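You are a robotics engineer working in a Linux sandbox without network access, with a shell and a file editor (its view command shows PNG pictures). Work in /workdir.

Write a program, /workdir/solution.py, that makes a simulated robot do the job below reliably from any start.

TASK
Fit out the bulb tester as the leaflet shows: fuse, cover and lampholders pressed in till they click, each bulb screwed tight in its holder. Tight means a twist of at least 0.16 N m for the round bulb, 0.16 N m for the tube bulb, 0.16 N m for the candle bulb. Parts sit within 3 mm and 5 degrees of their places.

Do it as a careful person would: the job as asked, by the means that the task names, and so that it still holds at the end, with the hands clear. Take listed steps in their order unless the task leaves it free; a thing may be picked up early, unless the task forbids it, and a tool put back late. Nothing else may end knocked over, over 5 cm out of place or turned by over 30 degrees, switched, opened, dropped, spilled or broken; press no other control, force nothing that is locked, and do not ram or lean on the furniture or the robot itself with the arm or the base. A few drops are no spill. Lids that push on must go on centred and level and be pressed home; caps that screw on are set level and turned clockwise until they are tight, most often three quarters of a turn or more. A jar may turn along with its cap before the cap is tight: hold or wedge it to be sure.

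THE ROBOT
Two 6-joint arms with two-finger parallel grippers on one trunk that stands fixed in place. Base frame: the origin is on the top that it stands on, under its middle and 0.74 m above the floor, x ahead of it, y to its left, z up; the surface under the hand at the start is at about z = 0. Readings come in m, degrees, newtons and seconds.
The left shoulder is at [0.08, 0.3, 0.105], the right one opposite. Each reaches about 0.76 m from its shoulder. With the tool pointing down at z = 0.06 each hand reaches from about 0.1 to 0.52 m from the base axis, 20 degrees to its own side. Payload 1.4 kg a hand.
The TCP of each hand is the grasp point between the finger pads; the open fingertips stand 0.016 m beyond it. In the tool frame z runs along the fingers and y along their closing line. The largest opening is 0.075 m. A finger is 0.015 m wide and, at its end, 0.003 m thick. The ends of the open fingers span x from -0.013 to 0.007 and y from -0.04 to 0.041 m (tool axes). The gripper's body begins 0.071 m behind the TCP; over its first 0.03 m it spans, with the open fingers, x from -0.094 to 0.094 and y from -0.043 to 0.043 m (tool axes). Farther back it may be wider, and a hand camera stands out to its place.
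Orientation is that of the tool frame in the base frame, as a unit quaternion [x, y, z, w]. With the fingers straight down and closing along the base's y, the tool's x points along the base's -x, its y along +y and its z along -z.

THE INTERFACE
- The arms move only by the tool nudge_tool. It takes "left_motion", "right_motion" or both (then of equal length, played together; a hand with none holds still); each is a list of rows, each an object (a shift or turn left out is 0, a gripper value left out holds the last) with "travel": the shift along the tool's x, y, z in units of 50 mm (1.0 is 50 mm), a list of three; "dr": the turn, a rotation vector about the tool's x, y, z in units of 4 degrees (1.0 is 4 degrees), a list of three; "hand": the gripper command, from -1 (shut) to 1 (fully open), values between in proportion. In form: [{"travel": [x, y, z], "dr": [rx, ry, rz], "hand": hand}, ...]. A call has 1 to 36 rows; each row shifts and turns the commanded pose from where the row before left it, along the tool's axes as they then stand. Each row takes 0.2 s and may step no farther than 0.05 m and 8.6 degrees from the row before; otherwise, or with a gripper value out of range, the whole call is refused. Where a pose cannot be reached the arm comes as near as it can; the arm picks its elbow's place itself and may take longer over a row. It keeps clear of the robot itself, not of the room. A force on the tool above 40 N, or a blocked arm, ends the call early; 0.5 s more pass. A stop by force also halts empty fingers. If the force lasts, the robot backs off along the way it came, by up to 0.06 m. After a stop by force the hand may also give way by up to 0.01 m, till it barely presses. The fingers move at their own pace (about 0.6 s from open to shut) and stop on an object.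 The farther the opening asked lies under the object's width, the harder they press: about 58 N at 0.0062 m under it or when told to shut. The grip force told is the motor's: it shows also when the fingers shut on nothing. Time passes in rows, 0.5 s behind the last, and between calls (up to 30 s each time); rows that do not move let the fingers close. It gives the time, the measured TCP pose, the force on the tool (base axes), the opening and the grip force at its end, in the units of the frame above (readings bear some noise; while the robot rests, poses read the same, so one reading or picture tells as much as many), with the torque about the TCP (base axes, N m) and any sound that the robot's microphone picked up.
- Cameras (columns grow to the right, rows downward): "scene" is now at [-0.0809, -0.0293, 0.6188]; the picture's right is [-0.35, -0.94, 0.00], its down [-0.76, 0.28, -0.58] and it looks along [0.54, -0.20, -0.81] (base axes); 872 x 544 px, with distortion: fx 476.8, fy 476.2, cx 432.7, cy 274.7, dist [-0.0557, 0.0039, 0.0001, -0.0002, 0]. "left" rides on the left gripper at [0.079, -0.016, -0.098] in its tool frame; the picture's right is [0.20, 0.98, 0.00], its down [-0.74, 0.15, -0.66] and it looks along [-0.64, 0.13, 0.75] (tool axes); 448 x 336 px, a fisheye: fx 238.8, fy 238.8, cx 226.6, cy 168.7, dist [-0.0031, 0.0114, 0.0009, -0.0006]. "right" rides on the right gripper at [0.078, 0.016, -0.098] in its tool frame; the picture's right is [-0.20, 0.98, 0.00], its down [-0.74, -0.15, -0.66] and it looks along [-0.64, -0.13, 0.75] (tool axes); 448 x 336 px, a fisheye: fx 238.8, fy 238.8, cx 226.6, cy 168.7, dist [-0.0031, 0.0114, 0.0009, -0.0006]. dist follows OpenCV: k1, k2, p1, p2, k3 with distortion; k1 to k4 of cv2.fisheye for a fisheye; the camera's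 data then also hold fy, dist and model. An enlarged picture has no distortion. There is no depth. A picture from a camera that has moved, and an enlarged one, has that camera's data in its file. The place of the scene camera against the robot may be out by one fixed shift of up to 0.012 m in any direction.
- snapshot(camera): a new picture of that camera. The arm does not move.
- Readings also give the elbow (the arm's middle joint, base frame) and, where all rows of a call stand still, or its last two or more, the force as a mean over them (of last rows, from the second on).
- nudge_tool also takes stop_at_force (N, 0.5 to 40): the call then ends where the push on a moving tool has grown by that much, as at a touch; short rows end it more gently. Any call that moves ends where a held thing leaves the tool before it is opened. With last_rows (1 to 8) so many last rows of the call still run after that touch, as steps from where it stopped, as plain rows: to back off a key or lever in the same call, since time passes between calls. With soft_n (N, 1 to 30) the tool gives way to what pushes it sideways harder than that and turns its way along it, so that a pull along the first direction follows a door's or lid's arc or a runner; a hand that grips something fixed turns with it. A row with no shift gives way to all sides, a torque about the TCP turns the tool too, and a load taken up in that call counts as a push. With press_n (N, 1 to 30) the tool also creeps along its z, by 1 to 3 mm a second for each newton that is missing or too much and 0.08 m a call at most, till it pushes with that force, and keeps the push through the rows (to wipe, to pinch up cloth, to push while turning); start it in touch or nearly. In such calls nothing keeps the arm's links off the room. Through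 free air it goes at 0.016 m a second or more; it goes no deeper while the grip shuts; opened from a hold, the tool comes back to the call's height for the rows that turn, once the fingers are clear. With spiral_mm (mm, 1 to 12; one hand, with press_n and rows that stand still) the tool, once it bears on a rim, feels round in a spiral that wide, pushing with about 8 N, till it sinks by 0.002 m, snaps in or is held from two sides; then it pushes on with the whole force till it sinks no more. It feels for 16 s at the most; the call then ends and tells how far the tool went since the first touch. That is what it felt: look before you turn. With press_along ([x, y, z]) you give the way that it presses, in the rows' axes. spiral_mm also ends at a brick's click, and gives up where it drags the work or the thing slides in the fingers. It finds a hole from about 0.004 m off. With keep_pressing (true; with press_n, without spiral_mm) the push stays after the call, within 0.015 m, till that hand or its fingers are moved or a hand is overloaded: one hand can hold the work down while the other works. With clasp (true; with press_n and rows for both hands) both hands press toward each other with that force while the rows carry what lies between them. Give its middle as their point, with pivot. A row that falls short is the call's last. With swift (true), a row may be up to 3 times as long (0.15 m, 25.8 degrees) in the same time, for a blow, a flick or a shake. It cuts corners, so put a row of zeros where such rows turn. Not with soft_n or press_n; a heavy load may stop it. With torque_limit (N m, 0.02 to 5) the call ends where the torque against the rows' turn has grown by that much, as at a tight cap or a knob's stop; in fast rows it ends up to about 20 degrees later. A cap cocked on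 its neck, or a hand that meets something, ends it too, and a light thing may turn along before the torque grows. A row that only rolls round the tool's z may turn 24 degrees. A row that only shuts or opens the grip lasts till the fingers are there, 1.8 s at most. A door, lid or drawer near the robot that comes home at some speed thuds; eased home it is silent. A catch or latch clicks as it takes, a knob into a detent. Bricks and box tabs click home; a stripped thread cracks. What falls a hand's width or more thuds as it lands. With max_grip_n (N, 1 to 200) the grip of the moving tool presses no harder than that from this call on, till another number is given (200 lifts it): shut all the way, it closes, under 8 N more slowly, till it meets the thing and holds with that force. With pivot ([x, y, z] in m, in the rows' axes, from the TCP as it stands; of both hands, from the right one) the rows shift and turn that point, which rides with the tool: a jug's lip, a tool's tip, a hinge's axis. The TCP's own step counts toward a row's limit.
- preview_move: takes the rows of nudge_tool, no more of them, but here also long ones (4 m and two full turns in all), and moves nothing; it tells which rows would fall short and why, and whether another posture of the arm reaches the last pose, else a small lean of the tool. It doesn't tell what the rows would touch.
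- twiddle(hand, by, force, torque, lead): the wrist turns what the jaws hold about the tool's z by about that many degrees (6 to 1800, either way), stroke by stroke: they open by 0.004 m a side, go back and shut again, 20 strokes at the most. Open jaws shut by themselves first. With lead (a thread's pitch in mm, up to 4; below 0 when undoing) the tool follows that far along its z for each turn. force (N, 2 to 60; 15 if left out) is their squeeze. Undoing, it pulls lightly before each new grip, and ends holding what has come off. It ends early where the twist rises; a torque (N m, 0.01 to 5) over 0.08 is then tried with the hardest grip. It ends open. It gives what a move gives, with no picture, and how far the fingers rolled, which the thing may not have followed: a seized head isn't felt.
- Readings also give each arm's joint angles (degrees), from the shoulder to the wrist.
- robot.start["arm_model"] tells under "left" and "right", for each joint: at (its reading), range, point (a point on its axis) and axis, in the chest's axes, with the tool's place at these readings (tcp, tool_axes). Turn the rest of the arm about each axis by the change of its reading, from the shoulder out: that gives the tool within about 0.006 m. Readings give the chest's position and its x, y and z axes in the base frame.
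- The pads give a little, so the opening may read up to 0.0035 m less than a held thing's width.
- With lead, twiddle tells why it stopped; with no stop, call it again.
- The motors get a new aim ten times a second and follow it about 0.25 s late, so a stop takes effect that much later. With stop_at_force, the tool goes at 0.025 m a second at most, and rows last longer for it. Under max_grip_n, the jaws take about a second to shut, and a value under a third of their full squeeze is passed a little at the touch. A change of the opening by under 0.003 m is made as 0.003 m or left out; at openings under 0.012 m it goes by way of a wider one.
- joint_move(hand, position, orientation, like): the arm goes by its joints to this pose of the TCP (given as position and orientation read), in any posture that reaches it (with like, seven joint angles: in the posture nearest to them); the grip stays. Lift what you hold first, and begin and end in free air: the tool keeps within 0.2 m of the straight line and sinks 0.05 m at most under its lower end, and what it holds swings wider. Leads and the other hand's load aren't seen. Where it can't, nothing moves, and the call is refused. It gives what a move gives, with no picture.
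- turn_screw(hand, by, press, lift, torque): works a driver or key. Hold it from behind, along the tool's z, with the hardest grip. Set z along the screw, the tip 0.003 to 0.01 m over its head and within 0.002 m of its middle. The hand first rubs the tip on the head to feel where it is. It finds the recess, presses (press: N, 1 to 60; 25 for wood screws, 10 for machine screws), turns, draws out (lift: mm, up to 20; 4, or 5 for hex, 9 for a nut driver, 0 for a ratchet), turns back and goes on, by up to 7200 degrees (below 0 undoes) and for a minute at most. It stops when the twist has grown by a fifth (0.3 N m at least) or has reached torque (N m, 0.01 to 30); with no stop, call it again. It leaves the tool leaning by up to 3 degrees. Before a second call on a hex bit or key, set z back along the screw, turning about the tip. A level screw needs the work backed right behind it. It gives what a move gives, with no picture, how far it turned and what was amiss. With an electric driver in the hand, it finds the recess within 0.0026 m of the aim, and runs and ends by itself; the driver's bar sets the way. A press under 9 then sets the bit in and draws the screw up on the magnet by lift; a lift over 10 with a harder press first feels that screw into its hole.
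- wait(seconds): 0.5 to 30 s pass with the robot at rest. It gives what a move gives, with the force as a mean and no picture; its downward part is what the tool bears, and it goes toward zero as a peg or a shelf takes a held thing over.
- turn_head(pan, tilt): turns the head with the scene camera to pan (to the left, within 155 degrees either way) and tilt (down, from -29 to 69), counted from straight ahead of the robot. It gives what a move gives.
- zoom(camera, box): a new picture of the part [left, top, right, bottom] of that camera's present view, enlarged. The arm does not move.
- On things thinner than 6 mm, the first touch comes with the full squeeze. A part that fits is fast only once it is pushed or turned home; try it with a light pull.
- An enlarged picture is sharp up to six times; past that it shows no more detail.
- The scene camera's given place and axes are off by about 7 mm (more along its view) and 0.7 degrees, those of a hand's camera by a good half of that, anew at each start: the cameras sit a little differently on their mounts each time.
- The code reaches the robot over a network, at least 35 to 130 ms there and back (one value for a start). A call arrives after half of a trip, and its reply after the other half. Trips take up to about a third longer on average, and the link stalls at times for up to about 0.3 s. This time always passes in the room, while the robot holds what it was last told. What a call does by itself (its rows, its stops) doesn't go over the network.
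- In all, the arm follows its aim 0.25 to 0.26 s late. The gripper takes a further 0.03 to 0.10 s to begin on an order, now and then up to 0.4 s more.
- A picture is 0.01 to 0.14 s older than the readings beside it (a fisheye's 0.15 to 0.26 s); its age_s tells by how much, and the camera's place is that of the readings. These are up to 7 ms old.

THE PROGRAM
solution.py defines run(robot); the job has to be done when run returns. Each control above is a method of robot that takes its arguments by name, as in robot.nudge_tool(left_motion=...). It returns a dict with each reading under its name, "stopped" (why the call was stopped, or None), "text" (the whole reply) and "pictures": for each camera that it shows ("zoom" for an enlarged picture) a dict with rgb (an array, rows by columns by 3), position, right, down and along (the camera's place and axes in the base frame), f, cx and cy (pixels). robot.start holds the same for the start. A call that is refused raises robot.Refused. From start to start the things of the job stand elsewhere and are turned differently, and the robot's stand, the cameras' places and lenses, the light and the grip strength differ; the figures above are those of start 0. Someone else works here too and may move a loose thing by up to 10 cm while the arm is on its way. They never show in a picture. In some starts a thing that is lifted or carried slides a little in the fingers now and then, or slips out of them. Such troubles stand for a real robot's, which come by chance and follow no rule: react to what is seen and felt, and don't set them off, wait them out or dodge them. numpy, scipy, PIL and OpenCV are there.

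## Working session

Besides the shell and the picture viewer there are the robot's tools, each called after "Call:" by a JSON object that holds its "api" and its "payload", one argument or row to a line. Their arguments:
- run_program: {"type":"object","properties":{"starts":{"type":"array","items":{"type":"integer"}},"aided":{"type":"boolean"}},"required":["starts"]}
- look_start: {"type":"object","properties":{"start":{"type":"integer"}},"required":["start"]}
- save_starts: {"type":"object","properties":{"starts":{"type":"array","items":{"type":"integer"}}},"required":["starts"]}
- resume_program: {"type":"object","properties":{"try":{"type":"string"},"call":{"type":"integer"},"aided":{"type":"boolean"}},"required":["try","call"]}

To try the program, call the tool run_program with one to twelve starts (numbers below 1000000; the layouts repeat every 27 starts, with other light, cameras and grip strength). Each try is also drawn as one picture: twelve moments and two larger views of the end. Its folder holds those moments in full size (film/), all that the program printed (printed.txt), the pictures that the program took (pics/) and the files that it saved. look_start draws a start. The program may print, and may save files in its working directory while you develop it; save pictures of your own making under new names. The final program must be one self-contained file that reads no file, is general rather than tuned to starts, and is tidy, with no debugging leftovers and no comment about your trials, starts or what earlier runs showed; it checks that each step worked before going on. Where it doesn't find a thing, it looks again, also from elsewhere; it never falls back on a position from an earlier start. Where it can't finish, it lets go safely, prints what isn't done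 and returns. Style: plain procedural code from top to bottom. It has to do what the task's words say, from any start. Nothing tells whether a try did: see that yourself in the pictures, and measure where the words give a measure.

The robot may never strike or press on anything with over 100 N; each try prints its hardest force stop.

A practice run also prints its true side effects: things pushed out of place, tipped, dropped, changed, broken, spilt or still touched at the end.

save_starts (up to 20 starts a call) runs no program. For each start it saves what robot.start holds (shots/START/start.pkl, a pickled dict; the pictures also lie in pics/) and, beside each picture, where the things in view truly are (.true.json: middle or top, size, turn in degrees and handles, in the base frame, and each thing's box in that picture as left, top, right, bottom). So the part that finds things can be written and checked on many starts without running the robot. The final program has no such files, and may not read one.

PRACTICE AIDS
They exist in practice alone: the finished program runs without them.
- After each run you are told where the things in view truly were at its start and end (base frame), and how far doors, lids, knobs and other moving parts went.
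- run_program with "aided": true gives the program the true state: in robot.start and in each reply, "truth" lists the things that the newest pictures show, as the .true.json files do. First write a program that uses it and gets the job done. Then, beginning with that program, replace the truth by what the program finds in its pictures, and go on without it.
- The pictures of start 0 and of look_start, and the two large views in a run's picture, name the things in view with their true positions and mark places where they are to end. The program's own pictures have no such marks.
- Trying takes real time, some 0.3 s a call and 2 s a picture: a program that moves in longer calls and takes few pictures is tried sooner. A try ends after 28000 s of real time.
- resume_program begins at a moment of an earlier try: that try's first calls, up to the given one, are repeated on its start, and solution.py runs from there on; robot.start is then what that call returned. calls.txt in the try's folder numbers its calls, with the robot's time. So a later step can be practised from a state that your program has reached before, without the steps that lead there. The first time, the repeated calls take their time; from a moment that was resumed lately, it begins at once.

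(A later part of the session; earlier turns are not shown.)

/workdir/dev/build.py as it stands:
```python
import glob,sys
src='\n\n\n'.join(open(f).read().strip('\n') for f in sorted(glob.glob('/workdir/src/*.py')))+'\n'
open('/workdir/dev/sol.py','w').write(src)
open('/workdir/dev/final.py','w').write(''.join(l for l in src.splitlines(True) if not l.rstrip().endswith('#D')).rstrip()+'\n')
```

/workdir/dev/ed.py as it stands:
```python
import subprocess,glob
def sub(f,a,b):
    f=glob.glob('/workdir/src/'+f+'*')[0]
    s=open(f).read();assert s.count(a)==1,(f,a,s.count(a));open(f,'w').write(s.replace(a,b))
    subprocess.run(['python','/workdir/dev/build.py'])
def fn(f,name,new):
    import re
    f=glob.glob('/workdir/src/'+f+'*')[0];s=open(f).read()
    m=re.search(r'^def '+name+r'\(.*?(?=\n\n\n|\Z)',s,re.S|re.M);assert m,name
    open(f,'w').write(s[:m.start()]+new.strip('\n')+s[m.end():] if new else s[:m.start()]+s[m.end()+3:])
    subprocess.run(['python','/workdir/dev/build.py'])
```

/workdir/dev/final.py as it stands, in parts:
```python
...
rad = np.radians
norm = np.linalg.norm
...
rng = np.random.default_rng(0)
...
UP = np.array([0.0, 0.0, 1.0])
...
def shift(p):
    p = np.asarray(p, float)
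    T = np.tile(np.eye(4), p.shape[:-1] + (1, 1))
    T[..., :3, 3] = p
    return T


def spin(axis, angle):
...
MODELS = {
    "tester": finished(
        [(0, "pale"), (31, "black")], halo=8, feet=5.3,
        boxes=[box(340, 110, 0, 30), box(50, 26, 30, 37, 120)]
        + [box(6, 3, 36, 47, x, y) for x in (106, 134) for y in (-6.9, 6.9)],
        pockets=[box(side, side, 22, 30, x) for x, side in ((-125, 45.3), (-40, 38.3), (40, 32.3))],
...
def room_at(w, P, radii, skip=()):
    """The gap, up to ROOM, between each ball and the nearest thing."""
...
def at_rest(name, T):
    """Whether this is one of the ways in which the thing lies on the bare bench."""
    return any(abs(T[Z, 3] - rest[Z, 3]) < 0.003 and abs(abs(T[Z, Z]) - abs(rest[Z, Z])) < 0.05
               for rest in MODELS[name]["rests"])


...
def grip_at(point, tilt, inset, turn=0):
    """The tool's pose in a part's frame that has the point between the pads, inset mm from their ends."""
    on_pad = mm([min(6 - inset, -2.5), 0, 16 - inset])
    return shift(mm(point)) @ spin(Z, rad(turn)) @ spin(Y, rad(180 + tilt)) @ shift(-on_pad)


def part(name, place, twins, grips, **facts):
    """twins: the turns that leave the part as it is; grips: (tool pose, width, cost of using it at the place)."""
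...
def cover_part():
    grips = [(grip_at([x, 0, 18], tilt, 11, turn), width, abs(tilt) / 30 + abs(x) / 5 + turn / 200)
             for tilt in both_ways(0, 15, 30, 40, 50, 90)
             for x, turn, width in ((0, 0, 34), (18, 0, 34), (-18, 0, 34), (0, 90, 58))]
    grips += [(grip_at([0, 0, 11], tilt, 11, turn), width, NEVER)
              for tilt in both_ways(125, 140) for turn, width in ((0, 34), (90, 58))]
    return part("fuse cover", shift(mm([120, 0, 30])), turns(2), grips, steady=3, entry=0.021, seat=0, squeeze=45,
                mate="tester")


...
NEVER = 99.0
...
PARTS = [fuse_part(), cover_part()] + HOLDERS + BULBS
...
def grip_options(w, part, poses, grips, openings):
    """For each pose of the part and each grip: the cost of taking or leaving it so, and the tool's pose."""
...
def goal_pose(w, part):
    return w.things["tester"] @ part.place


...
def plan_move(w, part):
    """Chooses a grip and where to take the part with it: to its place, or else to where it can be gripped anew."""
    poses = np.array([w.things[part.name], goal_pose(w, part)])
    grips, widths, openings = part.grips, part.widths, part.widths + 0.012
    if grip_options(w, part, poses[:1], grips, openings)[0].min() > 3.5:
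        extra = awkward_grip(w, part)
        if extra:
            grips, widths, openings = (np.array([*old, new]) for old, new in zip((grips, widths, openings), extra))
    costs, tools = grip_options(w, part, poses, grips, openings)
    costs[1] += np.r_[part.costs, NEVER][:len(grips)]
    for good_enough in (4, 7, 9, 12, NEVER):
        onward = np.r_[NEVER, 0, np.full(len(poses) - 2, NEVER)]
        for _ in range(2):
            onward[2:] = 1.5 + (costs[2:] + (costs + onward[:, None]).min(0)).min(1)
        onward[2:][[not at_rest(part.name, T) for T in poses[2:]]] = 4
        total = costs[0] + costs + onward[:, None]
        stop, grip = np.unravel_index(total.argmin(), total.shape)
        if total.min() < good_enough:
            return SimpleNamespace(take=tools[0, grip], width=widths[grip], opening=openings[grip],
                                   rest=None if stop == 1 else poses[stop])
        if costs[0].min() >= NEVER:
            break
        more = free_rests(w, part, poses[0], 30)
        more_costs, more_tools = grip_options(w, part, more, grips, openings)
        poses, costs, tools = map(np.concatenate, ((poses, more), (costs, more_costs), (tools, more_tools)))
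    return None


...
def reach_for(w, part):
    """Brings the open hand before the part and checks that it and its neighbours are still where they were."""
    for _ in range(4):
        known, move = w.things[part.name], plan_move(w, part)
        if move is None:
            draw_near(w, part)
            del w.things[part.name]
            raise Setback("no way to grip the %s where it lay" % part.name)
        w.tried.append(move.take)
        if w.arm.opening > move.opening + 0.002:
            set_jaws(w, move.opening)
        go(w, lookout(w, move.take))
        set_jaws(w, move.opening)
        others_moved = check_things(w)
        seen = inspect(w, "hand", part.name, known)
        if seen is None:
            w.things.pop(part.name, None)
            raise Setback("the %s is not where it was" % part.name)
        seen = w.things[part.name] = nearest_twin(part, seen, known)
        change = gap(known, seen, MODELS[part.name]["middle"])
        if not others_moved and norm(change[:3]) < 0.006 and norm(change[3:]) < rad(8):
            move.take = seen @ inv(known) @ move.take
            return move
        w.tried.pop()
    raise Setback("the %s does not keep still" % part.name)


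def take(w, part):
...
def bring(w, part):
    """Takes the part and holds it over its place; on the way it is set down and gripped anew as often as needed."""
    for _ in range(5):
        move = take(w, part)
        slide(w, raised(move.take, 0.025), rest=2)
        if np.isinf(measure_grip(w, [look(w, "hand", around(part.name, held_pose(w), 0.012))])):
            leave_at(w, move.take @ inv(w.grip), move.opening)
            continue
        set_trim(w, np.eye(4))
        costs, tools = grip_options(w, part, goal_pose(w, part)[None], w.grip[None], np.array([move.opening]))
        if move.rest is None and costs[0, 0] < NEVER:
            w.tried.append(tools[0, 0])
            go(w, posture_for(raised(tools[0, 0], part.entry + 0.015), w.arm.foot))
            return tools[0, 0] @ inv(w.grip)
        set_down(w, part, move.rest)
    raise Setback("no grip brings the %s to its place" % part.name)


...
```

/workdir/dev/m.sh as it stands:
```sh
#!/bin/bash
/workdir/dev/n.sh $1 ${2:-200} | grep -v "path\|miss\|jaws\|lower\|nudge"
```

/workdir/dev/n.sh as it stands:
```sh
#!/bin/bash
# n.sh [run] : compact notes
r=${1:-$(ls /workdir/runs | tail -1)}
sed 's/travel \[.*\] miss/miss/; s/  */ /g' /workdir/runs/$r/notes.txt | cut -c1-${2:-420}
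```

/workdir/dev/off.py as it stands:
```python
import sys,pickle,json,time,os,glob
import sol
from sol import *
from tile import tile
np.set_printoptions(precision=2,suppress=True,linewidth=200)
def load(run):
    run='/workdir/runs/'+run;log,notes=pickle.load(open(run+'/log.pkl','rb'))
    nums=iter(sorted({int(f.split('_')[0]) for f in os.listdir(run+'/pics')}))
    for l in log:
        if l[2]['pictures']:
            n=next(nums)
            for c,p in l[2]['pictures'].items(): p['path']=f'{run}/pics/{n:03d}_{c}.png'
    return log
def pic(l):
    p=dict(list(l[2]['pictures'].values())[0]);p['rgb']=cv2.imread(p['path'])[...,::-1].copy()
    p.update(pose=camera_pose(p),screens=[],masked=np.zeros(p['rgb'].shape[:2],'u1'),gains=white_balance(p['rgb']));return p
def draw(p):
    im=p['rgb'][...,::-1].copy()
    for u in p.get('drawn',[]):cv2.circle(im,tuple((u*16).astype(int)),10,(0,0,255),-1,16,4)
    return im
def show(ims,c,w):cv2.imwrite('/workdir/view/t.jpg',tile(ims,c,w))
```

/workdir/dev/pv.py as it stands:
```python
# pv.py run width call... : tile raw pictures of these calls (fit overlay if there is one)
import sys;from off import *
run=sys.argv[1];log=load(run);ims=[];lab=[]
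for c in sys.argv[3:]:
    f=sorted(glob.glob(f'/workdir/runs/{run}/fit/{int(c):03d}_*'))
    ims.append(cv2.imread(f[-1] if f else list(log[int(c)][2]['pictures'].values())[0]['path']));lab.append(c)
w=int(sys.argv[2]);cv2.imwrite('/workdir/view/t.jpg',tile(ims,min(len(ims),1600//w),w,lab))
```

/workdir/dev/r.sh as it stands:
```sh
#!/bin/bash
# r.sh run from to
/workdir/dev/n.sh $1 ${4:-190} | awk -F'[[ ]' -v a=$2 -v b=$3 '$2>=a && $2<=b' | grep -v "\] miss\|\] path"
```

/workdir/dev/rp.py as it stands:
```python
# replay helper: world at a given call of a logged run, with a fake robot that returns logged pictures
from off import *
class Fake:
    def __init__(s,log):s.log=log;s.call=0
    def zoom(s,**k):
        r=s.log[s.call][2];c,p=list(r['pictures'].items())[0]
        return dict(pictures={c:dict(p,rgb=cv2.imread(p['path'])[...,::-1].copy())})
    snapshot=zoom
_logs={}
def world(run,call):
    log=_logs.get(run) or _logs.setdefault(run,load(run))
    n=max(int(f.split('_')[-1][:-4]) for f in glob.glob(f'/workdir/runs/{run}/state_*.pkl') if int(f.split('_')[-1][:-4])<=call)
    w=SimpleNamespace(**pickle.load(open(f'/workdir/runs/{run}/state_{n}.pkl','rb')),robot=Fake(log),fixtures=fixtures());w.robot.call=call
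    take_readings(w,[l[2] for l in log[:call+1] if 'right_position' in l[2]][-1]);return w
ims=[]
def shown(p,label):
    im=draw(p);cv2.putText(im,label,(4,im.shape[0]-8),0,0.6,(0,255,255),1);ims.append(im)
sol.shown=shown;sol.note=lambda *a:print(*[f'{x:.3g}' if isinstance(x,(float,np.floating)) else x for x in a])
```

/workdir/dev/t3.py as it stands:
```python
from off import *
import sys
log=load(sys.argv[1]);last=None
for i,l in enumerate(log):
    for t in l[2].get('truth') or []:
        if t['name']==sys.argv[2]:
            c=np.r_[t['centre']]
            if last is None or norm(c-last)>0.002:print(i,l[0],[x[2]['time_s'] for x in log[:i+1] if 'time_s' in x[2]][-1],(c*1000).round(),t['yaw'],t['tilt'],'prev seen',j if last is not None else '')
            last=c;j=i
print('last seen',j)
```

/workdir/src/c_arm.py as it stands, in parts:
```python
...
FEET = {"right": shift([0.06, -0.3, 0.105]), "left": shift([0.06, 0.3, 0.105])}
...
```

```bash
cd /workdir/dev && cat > t4.py <<'E'
from rp import *
import sys
sol.note=lambda *a:None
w=world('049_start334',129);part=PARTS[1];m=MODELS[part.name]
print(len(part.grips),[ (int(round(np.degrees(np.arccos(-G[2,2])))),int(np.sign(G[2,0])),int(wd*1000)) for G,wd in zip(part.grips,part.widths)])
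w.things.pop(part.name,None)
places=w.bench[norm(w.bench-FEET['right'][:3,3],axis=1)<0.55]
places=places[room_at(w,places+0.02*UP,m['reach'],[part.name])>0.02];print(len(places))
for rest in m['rests']:
    P=shift(rng.choice(places,60))@spin(Z,rng.uniform(0,6.28,60))@rest
    c,_=grip_options(w,part,P,part.grips,part.widths+.012)
    print(rest[2].round(3),at_rest(part.name,rest));print((c<3).sum(0));print(c.min(0).round(1))
c,_=grip_options(w,part,goal_pose(w,part)[None],part.grips,part.widths+.012);print(c.round(1))
E
OMP_NUM_THREADS=1 python t4.py; sed -n 1,134p ../src/c_arm.py
```

```text
52 [(90, -1, 34), (90, -1, 34), (90, -1, 34), (90, -1, 58), (50, -1, 34), (50, -1, 34), (50, -1, 34), (50, -1, 58), (40, -1, 34), (40, -1, 34), (40, -1, 34), (40, -1, 58), (30, -1, 34), (30, -1, 34), (30, -1, 34), (30, -1, 58), (15, -1, 34), (15, -1, 34), (15, -1, 34), (15, -1, 58), (0, -1, 34), (0, -1, 34), (0, -1, 34), (0, -1, 58), (15, 1, 34), (15, 1, 34), (15, 1, 34), (15, 1, 58), (30, 1, 34), (30, 1, 34), (30, 1, 34), (30, 1, 58), (40, 1, 34), (40, 1, 34), (40, 1, 34), (40, 1, 58), (50, 1, 34), (50, 1, 34), (50, 1, 34), (50, 1, 58), (90, 1, 34), (90, 1, 34), (90, 1, 34), (90, 1, 58), (140, -1, 34), (140, -1, 58), (125, -1, 34), (125, -1, 58), (125, 1, 34), (125, 1, 58), (140, 1, 34), (140, 1, 58)]
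478
[0. 0. 1. 0.] True
[ 0  0  0  0  0  0  0  0 35 38 30 34 47 48 46 48 48 49 48 48 42 41 40 38 36 38 36 34 25 20 25 24 18 18 19 20  0  0  0  0  0  0  0  0  0  0  0  0  0  0  0  0]
[99.  99.  99.  99.  99.  99.  99.  99.   0.4  0.4  0.4  0.4  0.3  0.3  0.3  0.3  0.2  0.2  0.2  0.2  0.1  0.1  0.1  0.1  0.2  0.2  0.2  0.2  0.3  0.3  0.3  0.4  1.5  1.5  1.5  1.5 99.  99.  99.
 99.  99.  99.  99.  99.  99.  99.  99.  99.  99.  99.  99.  99. ]
[-0.    1.    0.    0.02] True
[ 0  0  0 33  0  0  0 13  0  0  0  0  0  0  0  0  0  0  0  0  0  0  0  0  0  0  0  0  0  0  0  0  0  0  0  0  0  0  0 20  0  0  0 33  0  0  0 18  0  7  0  0]
[99.  99.  99.   0.1 99.  99.  99.   1.8 99.  99.  99.  99.  99.  99.  99.  99.  99.  99.  99.  99.  99.  99.  99.  99.  99.  99.  99.  99.  99.  99.  99.  99.  99.  99.  99.  99.  99.  99.  99.
  0.7 99.  99.  99.   0.1 99.  99.  99.   0.5 99.   0.8 99.  99. ]
[-1.    0.    0.    0.03] True
[29 27 27  0  9  0  9  0  0  0  8  0  0  0  0  0  0  0  0  0  0  0  0  0  0  0  0  0  0 18  0  0 22 21  0  0 24 29  0  0 31 28 32  0 13  0 16  0 12  0  0  0]
[ 0.   2.   0.  99.   0.5 99.   0.2 99.  99.  99.   0.5 99.  99.  99.  99.  99.  99.  99.  99.  99.  99.  99.  99.  99.  99.  99.  99.  99.  99.   1.3 99.  99.   0.5  0.1 99.  99.   0.   0.  99.
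 99.   0.   0.1  2.  99.   0.5 99.   0.  99.   0.3 99.  99.  99. ]
[-0.    0.   -1.    0.03] True
[ 0  0  0  0  0  0  0  0  0  0  0  0  0  0  0  0  0  0  0  0  0  0  0  0  0  0  0  0  0  0  0  0  0  0  0  0  0  0  0  0  0  0  0  0 23 15  0  0  0  0 38 32]
[99.  99.  99.  99.  99.  99.  99.  99.  99.  99.  99.  99.  99.  99.  99.  99.  99.  99.  99.  99.  99.  99.  99.  99.  99.  99.  99.  99.  99.  99.  99.  99.  99.  99.  99.  99.  99.  99.  99.
 99.  99.  99.  99.  99.   1.8  1.8 99.  99.  99.  99.   0.7  0.7]
[[99.  99.  99.  99.  99.  99.  99.  99.   1.1  0.8  0.8  0.7  1.4  1.   1.   0.4  1.8  1.1  1.2  0.2  2.  99.   1.3  1.1 99.  99.  99.  99.  99.  99.  99.  99.  99.  99.  99.  99.  99.  99.  99.
  99.  99.  99.  99.  99.  99.  99.  99.  99.  99.  99.  99.  99. ]]
# ---------------------------------------------------------------- the arms' geometry

FEET = {"right": shift([0.06, -0.3, 0.105]), "left": shift([0.06, 0.3, 0.105])}
LINKS = mm([[0, 0, 0], [20, 0, 0], [0, 0, 263.8], [-59.8, 0, 245.15], [0, 0, 73.7], [0, 0, 0], [44, 0, 166.15]])
AXES = (Z, Y, Y, Y, X, Z)
STIFFNESS = np.array([80, 80, 80, 10, 10, 10])
LOWEST, HIGHEST = rad([-147, -87, 22, -87, -87, -116]), rad([147, 117, 174, 87, 87, 116])
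ELBOW, STRETCHED = 2, rad(18)
OFFSETS, SAGS, FOOT, MOUNT, LENS = (slice(i, i + 6) for i in range(0, 30, 6))
LIKELY_ERRORS = np.r_[rad([0.5, 1, 1, 4, 4, 4]), rad([0.1, 0.15, 0.15, 0.8, 0.8, 0.8]), spread(12, 3, 1, 1.5),
                      spread(5, 5, 1, 1), 0.01, 0.006, 0.006]
ARM_BALLS = {
    1: mm([[0, 0, 0, 52], [0, 0, 50, 42], [0, 0, 90, 38], [0, 0, 130, 38], [0, 0, 175, 48], [0, 0, 220, 56],
           [0, 0, 264, 56]]),
    2: mm([[-35, 0, 25, 48]] + [[-60, 0, z, 38] for z in (60, 100, 140, 180, 215)]),
    3: mm([[0, 0, 0, 46], [-35, 0, 35, 36], [-48, 0, 74, 36], [-75, 0, 74, 36], [0, 0, 60, 40]]),
}
HAND_BALLS = mm([[-44, 0, z, 34] for z in (-160, -135, -110)] + [[-80, 0, -98, 22], [87, 17, -107, 20]]
                + [[x, 10, -112, 10] for x in (0, 20, 40, 60)]
                + [[x, y, -72, 15] for x in (-83, -57, -31, -5) for y in (-34, -11, 11, 34)])
FINGER_BALLS = mm([[3.5, 1.5, 14, 2], [-5.5, 1.5, 14, 2], [3, 2.5, 7, 3], [-10, 2.5, 7, 3], [3, 3, -1, 3.5],
                   [-7, 3, -1, 3.5], [-17, 3, -1, 3.5], [2, 4, -10, 4.5], [-11, 4, -10, 4.5], [-24, 4, -10, 4.5],
                   [0, 7, -21, 6.5], [-15, 7, -21, 6.5], [-30, 7, -21, 6.5], [-2, 10, -34, 9], [-22, 10, -34, 9],
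                   [-42, 10, -35, 9]] + [[x, 14, -54, 12] for x in (-4, -29, -54, -80)])
FINGER_SECTIONS = mm([[[x, y, z] for x in (back, 6) for y in (0, thickness)]
                      for z, back, thickness in ((16, -7, 3), (-12, -30, 7.5), (-28, -43, 14), (-50, -88, 24))])


def link_frames(q, foot):
    """The frames of the six links and of the tool, for one posture or many."""
    frames = [foot]
    for i, axis in enumerate(AXES):
        frames.append(frames[-1] @ shift(LINKS[i]) @ spin(axis, q[..., i]))
    return frames[1:] + [frames[-1] @ shift(LINKS[6])]


def tool_pose(q, foot):
    return link_frames(q, foot)[-1]


def posture_for(T, foot):
    """Joint angles that give a tool pose. Where that is out of reach, the elbow is past its range."""
    T = inv(foot) @ T @ shift(-LINKS[6])
    swing = np.arctan2(T[..., Y, 3], T[..., X, 3])
    T = spin(Z, -swing) @ T
    pitch = np.arctan2(T[..., X, Z], T[..., Z, Z]) % (2 * np.pi)
    out = T[..., X, 3] - LINKS[1, X] - LINKS[4, Z] * np.sin(pitch)
    up = T[..., Z, 3] - LINKS[4, Z] * np.cos(pitch)
    upper, fore = norm(LINKS[2]), norm(LINKS[3])
    cosine = np.clip((out ** 2 + up ** 2 - upper ** 2 - fore ** 2) / (2 * upper * fore), -1, 1)
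    bend = np.arccos(cosine)
    shoulder = np.arctan2(out, up) - np.arctan2(fore * np.sin(bend), upper + fore * cosine)
    elbow = bend + np.arctan2(-LINKS[3, X], LINKS[3, Z])
    return np.stack([swing, shoulder, elbow, pitch - shoulder - elbow, -np.arcsin(np.clip(T[..., Y, Z], -1, 1)),
                     np.arctan2(T[..., Y, X], T[..., Y, Y])], -1)


def joint_loads(q):
    """Roughly the torque that the arm's own weight puts on each joint."""
    frames = link_frames(q, np.eye(4))
    centres = [carry(frames[i], mm([p]))[..., 0, :] for i, p in
               ((1, [0, 0, 132]), (2, [-30, 0, 122]), (3, [0, 0, 37]), (4, [0, 0, 20]), (5, [10, 0, 90]))]
    weights = 9.8 * np.array([1.4, 1.0, 0.45, 0.35, 0.6])
    loads = []
    for i, axis in enumerate(AXES):
        moment = sum(np.cross(centres[k] - frames[i][..., :3, 3], -UP * weights[k]) for k in range(max(i - 1, 0), 5))
        loads.append((moment * frames[i][..., :3, axis]).sum(-1))
    return np.stack(loads, -1)


def hand_balls(opening):
    finger = FINGER_BALLS + [0, opening / 2, 0, 0]
    return np.vstack([HAND_BALLS, finger, finger * [1, -1, 1, 1]])


def arm_balls(q, foot, opening):
    """Middles and radii of balls that cover the arm, from the shoulder to the fingers."""
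    frames = link_frames(q, foot)
    groups = {**ARM_BALLS, 6: hand_balls(opening)}
    return (np.concatenate([carry(frames[i], balls[:, :3]) for i, balls in groups.items()], -2),
            np.concatenate([balls[:, 3] for balls in groups.values()]))


def ball_mask(picture, middles, radii):
    """The pixels that the balls cover."""
    mask = np.zeros(picture["rgb"].shape[:2], np.uint8)
    a = np.linspace(0, 2 * np.pi, 16, endpoint=False)[:, None]
    for middle, radius in zip(carry(inv(picture["pose"]), middles), radii):
        if middle[Z] > 2 * radius:
            u = unit(np.cross(middle, [0, 1, 0]))
            rim = middle + radius * (u * np.cos(a) + unit(np.cross(middle, u)) * np.sin(a))
            cv2.fillConvexPoly(mask, project(picture, rim).astype(np.int32), 1)
    return mask


def finger_mask(picture, tool, opening):
    mask = np.zeros(picture["rgb"].shape[:2], np.uint8)
    for side in (1, -1):
        uv = pixels(picture, carry(tool, (FINGER_SECTIONS + [0, opening / 2, 0]) * [1, side, 1]))
        for pair in zip(uv, uv[1:]):
            cv2.fillConvexPoly(mask, cv2.convexHull(np.vstack(pair).round().astype(np.int32)), 1)
    return cv2.dilate(mask, np.ones((5, 5)))


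def read_pose(reply, side):
    T = shift(reply[side + "_position"])
    T[:3, :3] = Rotation.from_quat(reply[side + "_orientation"]).as_matrix()
    return T


def true_posture(errors, q):
    """The joint angles that the links really have when the motors read q: each has an offset and sags."""
    return q + errors[OFFSETS] + errors[SAGS] * joint_loads(q)


def motor_posture(errors, q):
    read = q
    for _ in range(3):
        read = read + q - true_posture(errors, read)
    return read


def true_foot(arm, errors):
    return arm.trim @ nudged(FEET[arm.side], errors[FOOT])


def true_mount(arm, errors):
    return nudged(arm.told_mount, errors[MOUNT])


def true_tool(arm, errors, read):
    return tool_pose(true_posture(errors, posture_for(read, FEET[arm.side])), true_foot(arm, errors))
```

```bash
cd /workdir/dev && ./m.sh 049_start334 150 | sed -n '/INJECT/,+22p'; cat > t5.py <<'E'
from rp import *
import sys
w=world('049_start334',129);part=PARTS[1];m=MODELS[part.name]
w.things.pop(part.name,None)
for rest in m['rests'][1:]:
  for yaw in rad([7,97,187,277]):
    w.things[part.name]=shift([.173,.03,0])@spin(Z,yaw)@rest
    t=time.time();r=plan_move(w,part);print('->',None if r is None else 'goal' if r.rest is None else r.rest[2].round(2),round(time.time()-t,1))
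E
OMP_NUM_THREADS=1 python t5.py
```

```text
[118 217s r450] INJECT fuse cover [168.96 -48.61 89.85]
[121 222s r453] SETBACK fit_part the fuse cover slipped out of the fingers
[123 224s r454] SAVED 123
[125 232s r467] FREE FIT 0.365 35 0.909 30 [ 477.92 -296.83 31.87] 0.0412
[125 232s r467] inspect scene fuse cover 0.0744 0.0744 0.365 35 12.6 False
[128 237s r473] overview -25 0.931 863
[129 237s r485] inspect scene fuse cover 0.97 0.97 1 96 40.6 False
[129 237s r485] cover face 0.646 48
[129 237s r485] vs truth whila [8 3 0] roubu [5 2 0] blala [12 3 0] tubbu [6 0 0] brola [11 3 -1] canbu [6 3 0] carfu [ 6 0 -1] fusco [10 4 0] fuscr [
[129 237s r487] SETBACK fit_part no way to grip the fuse cover where it lay
[131 247s r490] SAVED 131
[133 248s r496] FREE FIT 0.365 35 1 35 [ 506.06 -270.95 29.57] 0.0777
[133 248s r496] inspect scene fuse cover 0.0746 0.0746 0.365 35 12.6 False
[136 253s r506] overview -25 0.933 863
[137 253s r526] inspect scene fuse cover 0.964 0.964 1 96 40.6 False
[137 253s r526] cover face 0.625 48
[137 253s r526] vs truth whila [8 3 0] roubu [5 2 0] blala [12 3 0] tubbu [6 0 0] brola [11 3 -1] canbu [6 3 0] carfu [ 6 0 -1] fusco [10 4 0] fuscr [
[137 253s r527] SETBACK fit_part no way to grip the fuse cover where it lay
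[139 263s r530] SAVED 139
[141 264s r537] FREE FIT 0.365 35 0.971 33 [ 516.09 -276.56 19.57] 0.107
[141 264s r537] inspect scene fuse cover 0.0745 0.0745 0.365 35 12.6 False
[144 270s r546] overview -25 0.932 862
[145 270s r563] inspect scene fuse cover 0.964 0.964 1 96 40.6 False
-> None 1.1
-> None 1.1
-> None 1.2
-> None 1.0
plan fuse cover stop 27 cost 5.82 0.139 0.253 tilts [0. 0.] [-1. -1.]
-> [-1.    0.    0.    0.03] 0.3
plan fuse cover stop 26 cost 6.22 0.0975 0.724 tilts [0. 0.] [-1. -1.]
-> [-1.    0.    0.    0.03] 0.3
plan fuse cover stop 2 cost 5.67 0.139 0.134 tilts [0. 0.] [-1. -1.]
-> [-1.    0.    0.    0.03] 0.2
plan fuse cover stop 29 cost 4.65 1.41 0.38 tilts [60. 30.] [-1.  1.]
-> [0. 0. 1. 0.] 0.2
-> None 0.9
-> None 0.6
-> None 0.7
-> None 0.8
```

```bash
cd /workdir/dev && python - <<'E'
from ed import *
sub('f','''    grips += [(grip_at([0, 0, 11], tilt, 11, turn), width, NEVER)
              for tilt in both_ways(125, 140) for turn, width in ((0, 34), (90, 58))]
''','''    grips += [(grip_at([0, 0, 14], tilt, -1, 90), 58, NEVER) for tilt in both_ways(37, 53, 127, 143, 170)]
''')
E
OMP_NUM_THREADS=1 python t5.py; python pv.py 049_start306 400 141 142 143 144 146 147 148 149;  ./m.sh 049_start306 150 | sed -n '/INJECT/,+32p'
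```

```text
plan fuse cover stop 121 cost 8.04 0.246 0.384 tilts [0. 0.] [-1. -1.]
-> [-0.    1.    0.    0.02] 0.7
plan fuse cover stop 83 cost 7.77 0.201 0.578 tilts [0. 0.] [-1. -1.]
-> [-0.    1.    0.    0.02] 0.5
plan fuse cover stop 54 cost 7.2 0.249 0.0907 tilts [0. 0.] [-1. -1.]
-> [-0.    1.    0.    0.02] 0.3
plan fuse cover stop 12 cost 7.05 0.185 0.0148 tilts [37. 37.] [-1. -1.]
-> [-0.    1.    0.    0.02] 0.4
plan fuse cover stop 67 cost 5.76 0.139 0.199 tilts [0. 0.] [-1. -1.]
-> [-1.    0.    0.    0.03] 0.7
plan fuse cover stop 23 cost 6.67 0.0975 1.03 tilts [0. 0.] [-1. -1.]
-> [-1.    0.    0.    0.03] 0.2
plan fuse cover stop 21 cost 5.67 0.139 0.133 tilts [0. 0.] [-1. -1.]
-> [-1.    0.    0.    0.03] 0.2
plan fuse cover stop 22 cost 4.64 1.41 0.364 tilts [60. 30.] [-1.  1.]
-> [0. 0. 1. 0.] 0.2
-> None 1.0
-> None 0.9
-> None 0.7
-> None 0.8
[132 241s r458] INJECT fuse cover [ 493.09 -150.79 88.73]
[135 247s r461] SETBACK fit_part the fuse cover slipped out of the fingers
[138 251s r464] SAVED 138
[141 261s r477] FREE FIT 0.356 32 1 33 [ 376.39 -454.39 18.45] -0.0414
[141 261s r477] inspect scene fuse cover 0.113 0.113 0.356 32 4.39 False
[144 266s r483] overview -25 0.914 831
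[147 273s r505] overview -55 0.913 783
[150 277s r515] overview 15 0.877 787
[153 280s r524] overview -25 0.921 804
[156 283s r531] overview -25 0.903 822
[157 283s r550] inspect scene tube bulb 0.648 0.648 0.938 105 38.4 False
[158 283s r556] inspect scene bulb block 0.882 0.882 1 177 59.2 False
[159 283s r566] inspect scene candle bulb 0.932 0.932 0.966 230 87.4 False
[160 283s r572] inspect scene fuse cradle 0.896 0.896 0.947 285 76.4 False
[161 283s r581] inspect scene brown lampholder 0.837 0.837 0.994 157 68 False
[162 283s r588] inspect scene black lampholder 0.699 0.699 0.974 227 88.7 False
[163 283s r598] FREE FIT 0.333 70 0.494 83 [ 173.22 -225.63 29.33] 0.499
[163 283s r598] inspect scene round bulb 0.631 0.631 0.333 70 19.5 False
[164 283s r609] FREE FIT 0.21 34 0.541 92 [ 173.59 -225.91 28. ] 0.491
[164 283s r609] inspect scene round bulb 0.668 0.668 0.21 34 11.7 False
[165 283s r618] FREE FIT 0.365 72 0.542 91 [ 173.51 -225.82 28.33] 0.487
[165 283s r618] inspect scene round bulb 0.603 0.603 0.365 72 16.7 False
[166 283s r628] inspect scene white lampholder 0.825 0.825 0.983 235 88.2 False
[169 320s r635] overview -55 0.911 782
[170 320s r647] FREE FIT 0.225 48 0.166 32 [ 39.39 -223.68 40.09] -0.924
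[170 320s r647] inspect scene round bulb 0.233 0.335 0.225 48 7.17 False
[171 320s r654] FREE FIT 0.123 17 0.303 50 [ 42.2 -222.8 37.31] 0.825
[171 320s r654] inspect scene round bulb 0.277 0.355 0.123 17 3.14 False
[174 333s r663] overview 15 0.858 770
[175 333s r672] FREE FIT 0.269 36 0.22 36 [ 39.46 -216.86 40.03] -0.978
[175 333s r672] inspect scene round bulb 0.278 0.396 0.269 36 5.72 False
[176 333s r681] FREE FIT 0.367 54 0.234 45 [ 43.8 -208.1 35.49] -0.696
[176 333s r681] inspect scene round bulb 0.279 0.39 0.367 54 19.6 FalseTraceback (most recent call last):
  File "/workdir/dev/pv.py", line 6, in <module>
    ims.append(cv2.imread(f[-1] if f else list(log[int(c)][2]['pictures'].values())[0]['path']));lab.append(c)
                                          ~~~~~~~~~~~~~~~~~~~~~~~~~~~~~~~~~~~~~~~~~^^^
IndexError: list index out of range
```

View /workdir/view/t.jpg

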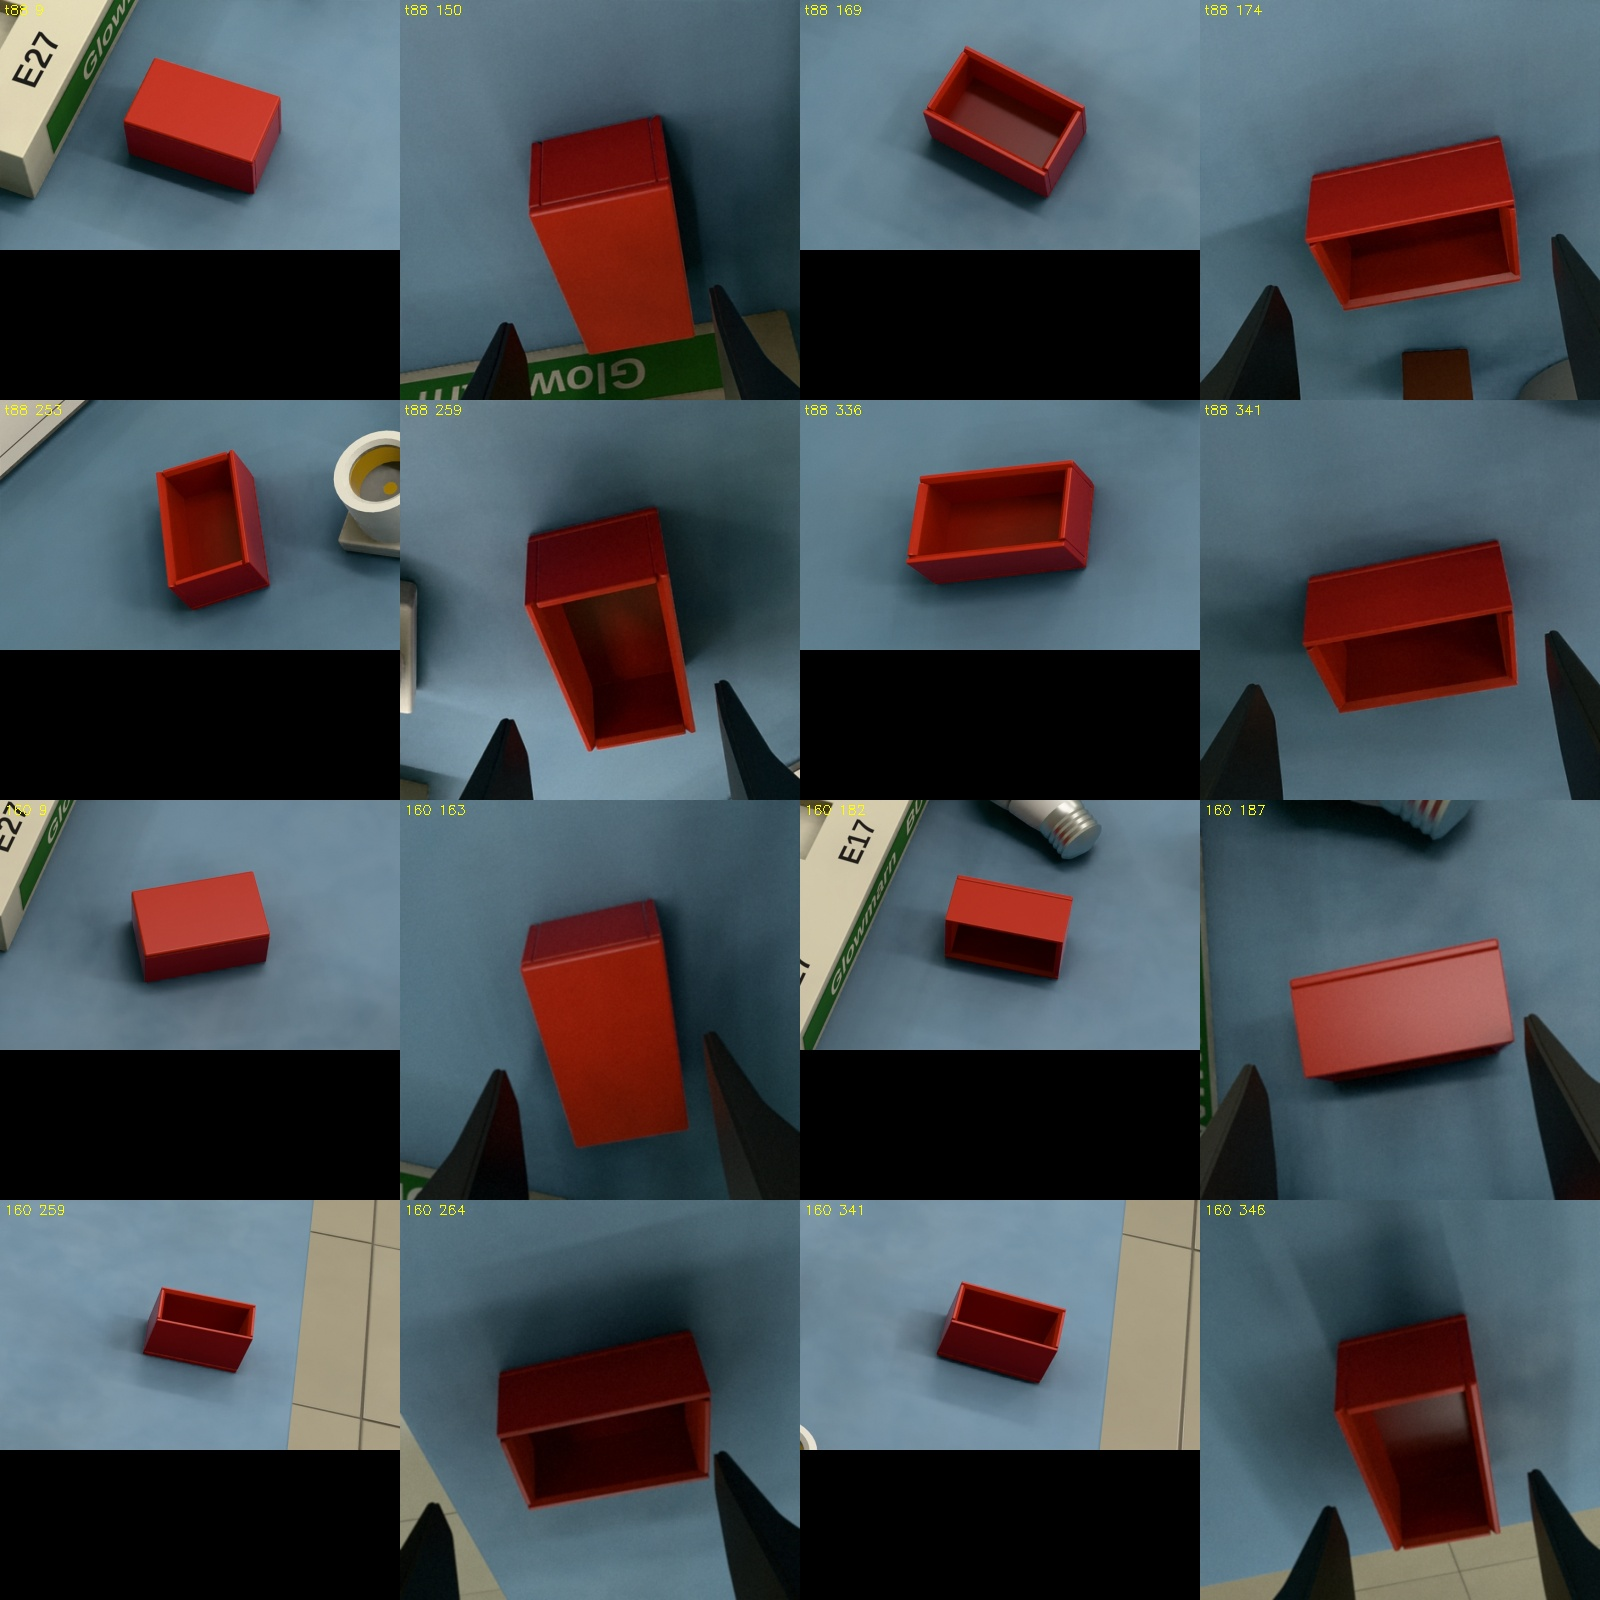

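```bash
cd /workdir/dev && python - <<'E'
from ed import *
sub('f','''        for _ in range(2):
            onward[2:]''','''        for _ in range(4):
            onward[2:]''')
sub('g','''    for _ in range(5):
        move = take(w, part)''','''    for _ in range(7):
        move = take(w, part)''')
E
cat > t5.py <<'E'
from rp import *
import sys
sol.note=lambda *a:None
w=world('049_start334',129);part=PARTS[1];m=MODELS[part.name]
w.things.pop(part.name,None)
for rest in m['rests'][1:]:
  for yaw in rad([7,50,97,187,230,277]):
    w.things[part.name]=shift([.173,.03,0])@spin(Z,yaw)@rest;out=[]
    for k in range(10):
        r=plan_move(w,part);out.append(None if r is None else 'goal' if r.rest is None else int(np.degrees(np.arccos(r.rest[2,2]))))
        if r is None or r.rest is None:break
        w.things[part.name]=r.rest
    print(rest[2,:3].round(),out)
E
OMP_NUM_THREADS=1 python t5.py; for s in 328 355; do ./m.sh 049_start$s 170 | sed -n '/SAVED 7/,/DONE cart/p' | grep -v "vs truth\|overview\|SAVED" | head -24; python t3.py 049_start$s "cartridge fuse" | head -8; done
```

```text
[-0.  1.  0.] [90, 90, 0, 'goal']
[-0.  1.  0.] [90, 90, 0, 'goal']
[-0.  1.  0.] [90, 90, 0, 'goal']
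[-0.  1.  0.] [90, 0, 'goal']
[-0.  1.  0.] [90, 0, 'goal']
[-0.  1.  0.] [90, 0, 'goal']
[-1.  0.  0.] [90, 0, 'goal']
[-1.  0.  0.] [90, 0, 'goal']
[-1.  0.  0.] [90, 0, 'goal']
[-1.  0.  0.] [90, 0, 'goal']
[-1.  0.  0.] [0, 'goal']
[-1.  0.  0.] [0, 'goal']
[-0.  0. -1.] [None]
[-0.  0. -1.] [None]
[-0.  0. -1.] [None]
[-0.  0. -1.] [None]
[-0.  0. -1.] [None]
[-0.  0. -1.] [None]
[74 134s r348] awkward cartridge fuse 1.88 [1.21] 37.6 at [-6.7 -1.48 0.01] y up -0.00226
[74 134s r348] plan cartridge fuse stop 17 cost 3.58 0.542 0.143 tilts [41.3 26.3] [-1. -1.]
[79 145s r360] RANGED cartridge fuse -6.91 0.591 0.954
[79 145s r360] inspect hand cartridge fuse 0.66 0.66 0.954 185 63.4 False
[79 145s r360] hand sees cartridge fuse [11.25 3.82 -0.72] [-0.53 0.67 -2.33]
[79 145s r362] awkward cartridge fuse 2.97 [1.83] 38.8 at [-5.03 -1.53 0.18] y up 0.00306
[79 145s r362] plan cartridge fuse stop 15 cost 4.34 0.947 0.496 tilts [40.88 40.88] [-1. -1.]
[83 151s r368] inspect hand cartridge fuse 0.707 0.707 0.974 191 65.7 False
[83 151s r368] hand sees cartridge fuse [-0.27 0.02 0.17] [ 0.93 -0.7 2.37]
[97 173s r385] awkward cartridge fuse 3.46 [2.13] 10.1 at [ -3.46 0.01 -17.53] y up -0.000878
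[97 173s r386] plan cartridge fuse stop 30 cost 4.68 1.17 0.445 tilts [29.53 29.53] [-1. -1.]
[101 181s r396] inspect scene cartridge fuse 0.788 0.788 0.935 201 91 False
[101 181s r396] MOVED cartridge fuse
[102 181s r399] inspect scene cartridge fuse 0.797 0.797 0.944 203 93.4 False
[103 181s r401] inspect hand cartridge fuse 0.781 0.781 1 212 83.3 False
[103 181s r401] hand sees cartridge fuse [-12.27 8.12 1.08] [ 0.25 -0.55 0.13]
[103 181s r403] awkward cartridge fuse 1.63 [0.3] 38 at [-4.17 -4.34 -0.12] y up -0.00128
[103 181s r404] plan cartridge fuse stop 13 cost 4.51 1.19 0.609 tilts [26.06 11.08] [1. 1.]
[107 192s r412] inspect hand cartridge fuse 0.93 0.93 0.874 187 72.1 False
[107 192s r412] hand sees cartridge fuse [6.49 4.48 2.03] [-0.04 -0.76 0.5 ]
[107 192s r414] awkward cartridge fuse 1.33 [0.16] 37.7 at [-3.89 -4.47 -0.05] y up -0.0254
[107 192s r414] plan cartridge fuse stop 26 cost 4.43 1.04 0.658 tilts [23.77 8.83] [1. 1.]
[111 198s r422] inspect hand cartridge fuse 0.919 0.919 0.944 203 68.6 False
[111 198s r422] hand sees cartridge fuse [ 0.08 -2.24 1.14] [ 0.22 0.21 -0.16]
0 start 0.0 [ 638. -317.    5.] 29.0 0 prev seen 
93 nudge_tool 166.7 [ 632. -307.    5.] 29.0 132 prev seen 92
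118 nudge_tool 209.5 [ 635. -305.    5.] 29.0 135 prev seen 117
119 nudge_tool 211.3 [ 633. -305.   25.] 29.0 135 prev seen 118
121 nudge_tool 216.2 [ 264. -413.   30.] -66.0 120 prev seen 120
122 nudge_tool 217.8 [ 263. -414.   12.] -66.0 120 prev seen 121
123 nudge_tool 218.8 [ 265. -414.    7.] -66.0 120 prev seen 122
139 nudge_tool 243.5 [ 265. -414.   25.] -67.0 117 prev seen 138
[75 136s r346] awkward cartridge fuse 1.78 [1.18] 37.6 at [-6.91 -0.22 -0.04] y up 0.00426
[75 136s r346] plan cartridge fuse stop 6 cost 3.48 0.469 0.147 tilts [41.45 11.45] [-1. -1.]
[80 148s r358] RANGED cartridge fuse -5.54 0.644 0.979
[80 148s r358] inspect hand cartridge fuse 0.613 0.613 0.979 190 63.1 False
[80 148s r358] hand sees cartridge fuse [15.55 6.76 0.84] [ 0.45 -0.84 1.14]
[80 148s r359] awkward cartridge fuse 2.21 [1.37] 37.9 at [-6.29 -0.57 -0.01] y up 0.018
[80 148s r360] plan cartridge fuse stop 20 cost 3.86 0.687 0.331 tilts [44.03 14.17] [-1. -1.]
[84 153s r365] inspect hand cartridge fuse 0.548 0.548 0.964 187 65.6 False
[84 153s r365] hand sees cartridge fuse [-1.63 -1.83 -1.02] [ 0.22 0.25 -0.28]
[93 169s r377] awkward cartridge fuse 2.34 [0.22] 37.7 at [-3.99 -2.96 0. ] y up -0.00518
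[93 169s r377] plan cartridge fuse stop 19 cost 5.17 1.86 0.54 tilts [26.41 11.41] [1. 1.]
[97 179s r389] FREE FIT 0 0 0.244 44 [ 633.52 -319.95 11.78] 0.383
[97 179s r389] inspect hand cartridge fuse -0.000988 -0.000988 0 0 0 False
[97 179s r389] SETBACK fit_part the cartridge fuse is not where it was
[102 193s r406] FREE FIT 0.42 89 0.939 31 [ 538.39 -204.67 14.29] 0.423
[102 193s r406] inspect scene cartridge fuse 0.09 0.09 0.42 89 25.9 False
[106 198s r421] inspect scene cartridge fuse 0.775 0.775 0.953 205 98.4 False
[106 198s r423] awkward cartridge fuse 2.27 [1.29] 38.9 at [-4.36 0.91 -0.18] y up -0.001
[106 198s r423] plan cartridge fuse stop 15 cost 4.13 0.786 0.542 tilts [40.95 41.15] [-1. -1.]
[111 216s r435] inspect hand cartridge fuse 0.669 0.669 0.879 189 70.6 False
[111 216s r435] hand sees cartridge fuse [10.92 3.6 2.43] [ 0.55 -0.82 1.28]
[111 216s r436] awkward cartridge fuse 2.08 [1.27] 38.9 at [-3.86 1.18 -0.25] y up 0.0166
[111 216s r436] plan cartridge fuse stop 29 cost 4.13 0.602 0.743 tilts [41.56 41.56] [-1. -1.]
[115 220s r441] inspect hand cartridge fuse 0.655 0.655 0.944 203 67.4 False
0 start 0.0 [ 638. -317.    5.] 29.0 0 prev seen 
85 nudge_tool 155.6 [ 667. -393.    5.] 28.0 110 prev seen 84
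121 nudge_tool 231.0 [ 671. -392.    5.] 29.0 118 prev seen 120
122 nudge_tool 232.8 [ 668. -394.   26.] 29.0 118 prev seen 121
124 nudge_tool 237.6 [ 253. -461.   30.] -8.0 115 prev seen 123
125 nudge_tool 239.2 [ 253. -460.   10.] -8.0 115 prev seen 124
126 nudge_tool 240.2 [ 251. -460.    5.] -8.0 115 prev seen 125
129 nudge_tool 243.1 [ 255. -462.    5.] -8.0 116 prev seen 128
```

```bash
cd /workdir/dev && cat > t4.py <<'E'
from rp import *
import sys
sol.note=lambda *a:None
w=world('049_start334',129);part=PARTS[1];m=MODELS[part.name]
G=part.grips[44:];print([ (int(round(np.degrees(np.arccos(-g[2,2])))),int(np.sign(g[2,0]))) for g in G])
w.things.pop(part.name,None)
places=w.bench[norm(w.bench-FEET['right'][:3,3],axis=1)<0.55]
places=places[room_at(w,places+0.02*UP,m['reach'],[part.name])>0.02];print(len(places))
for rest in m['rests']:
    P=shift(rng.choice(places,60))@spin(Z,rng.uniform(0,6.28,60))@rest
    c,_=grip_options(w,part,P,G,part.widths[44:]+.012)
    print(rest[2].round(3),at_rest(part.name,rest));print((c<3).sum(0));print(c.min(0).round(1))
E
OMP_NUM_THREADS=1 python t4.py; ./r.sh 049_start328 83 97 | cut -c1-190
```

```text
[(170, -1), (143, -1), (127, -1), (53, -1), (37, -1), (37, 1), (53, 1), (127, 1), (143, 1), (170, 1)]
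478
[0. 0. 1. 0.] True
[ 0  0  0  0 42 21  0  0  0  0]
[99.  99.  99.  99.   0.1  0.6 99.  99.  99.  99. ]
[-0.    1.    0.    0.02] True
[ 0  0 21 13  0  0 27  8  0  0]
[99.  99.   0.   0.5 99.  99.   0.1  0.5 99.  99. ]
[-1.    0.    0.    0.03] True
[0 0 0 0 0 0 0 0 0 0]
[99. 99. 99. 99. 99. 99. 99. 99. 99. 99.]
[-0.    0.   -1.    0.03] True
[34 15  0  0  0  0  0  0 37 45]
[ 0.1  0.6 99.  99.  99.  99.  99.  99.   0.   0. ]
[83 151s r368] inspect hand cartridge fuse 0.707 0.707 0.974 191 65.7 False
[83 151s r368] hand sees cartridge fuse [-0.27 0.02 0.17] [ 0.93 -0.7 2.37]
[94 169s r381] jaws 0 0 None
[94 169s r381] SETBACK fit_part the grip on the cartridge fuse missed
[97 173s r384] SAVED 97
[97 173s r385] awkward cartridge fuse 3.46 [2.13] 10.1 at [ -3.46 0.01 -17.53] y up -0.000878
[97 173s r386] plan cartridge fuse stop 30 cost 4.68 1.17 0.445 tilts [29.53 29.53] [-1. -1.]
```

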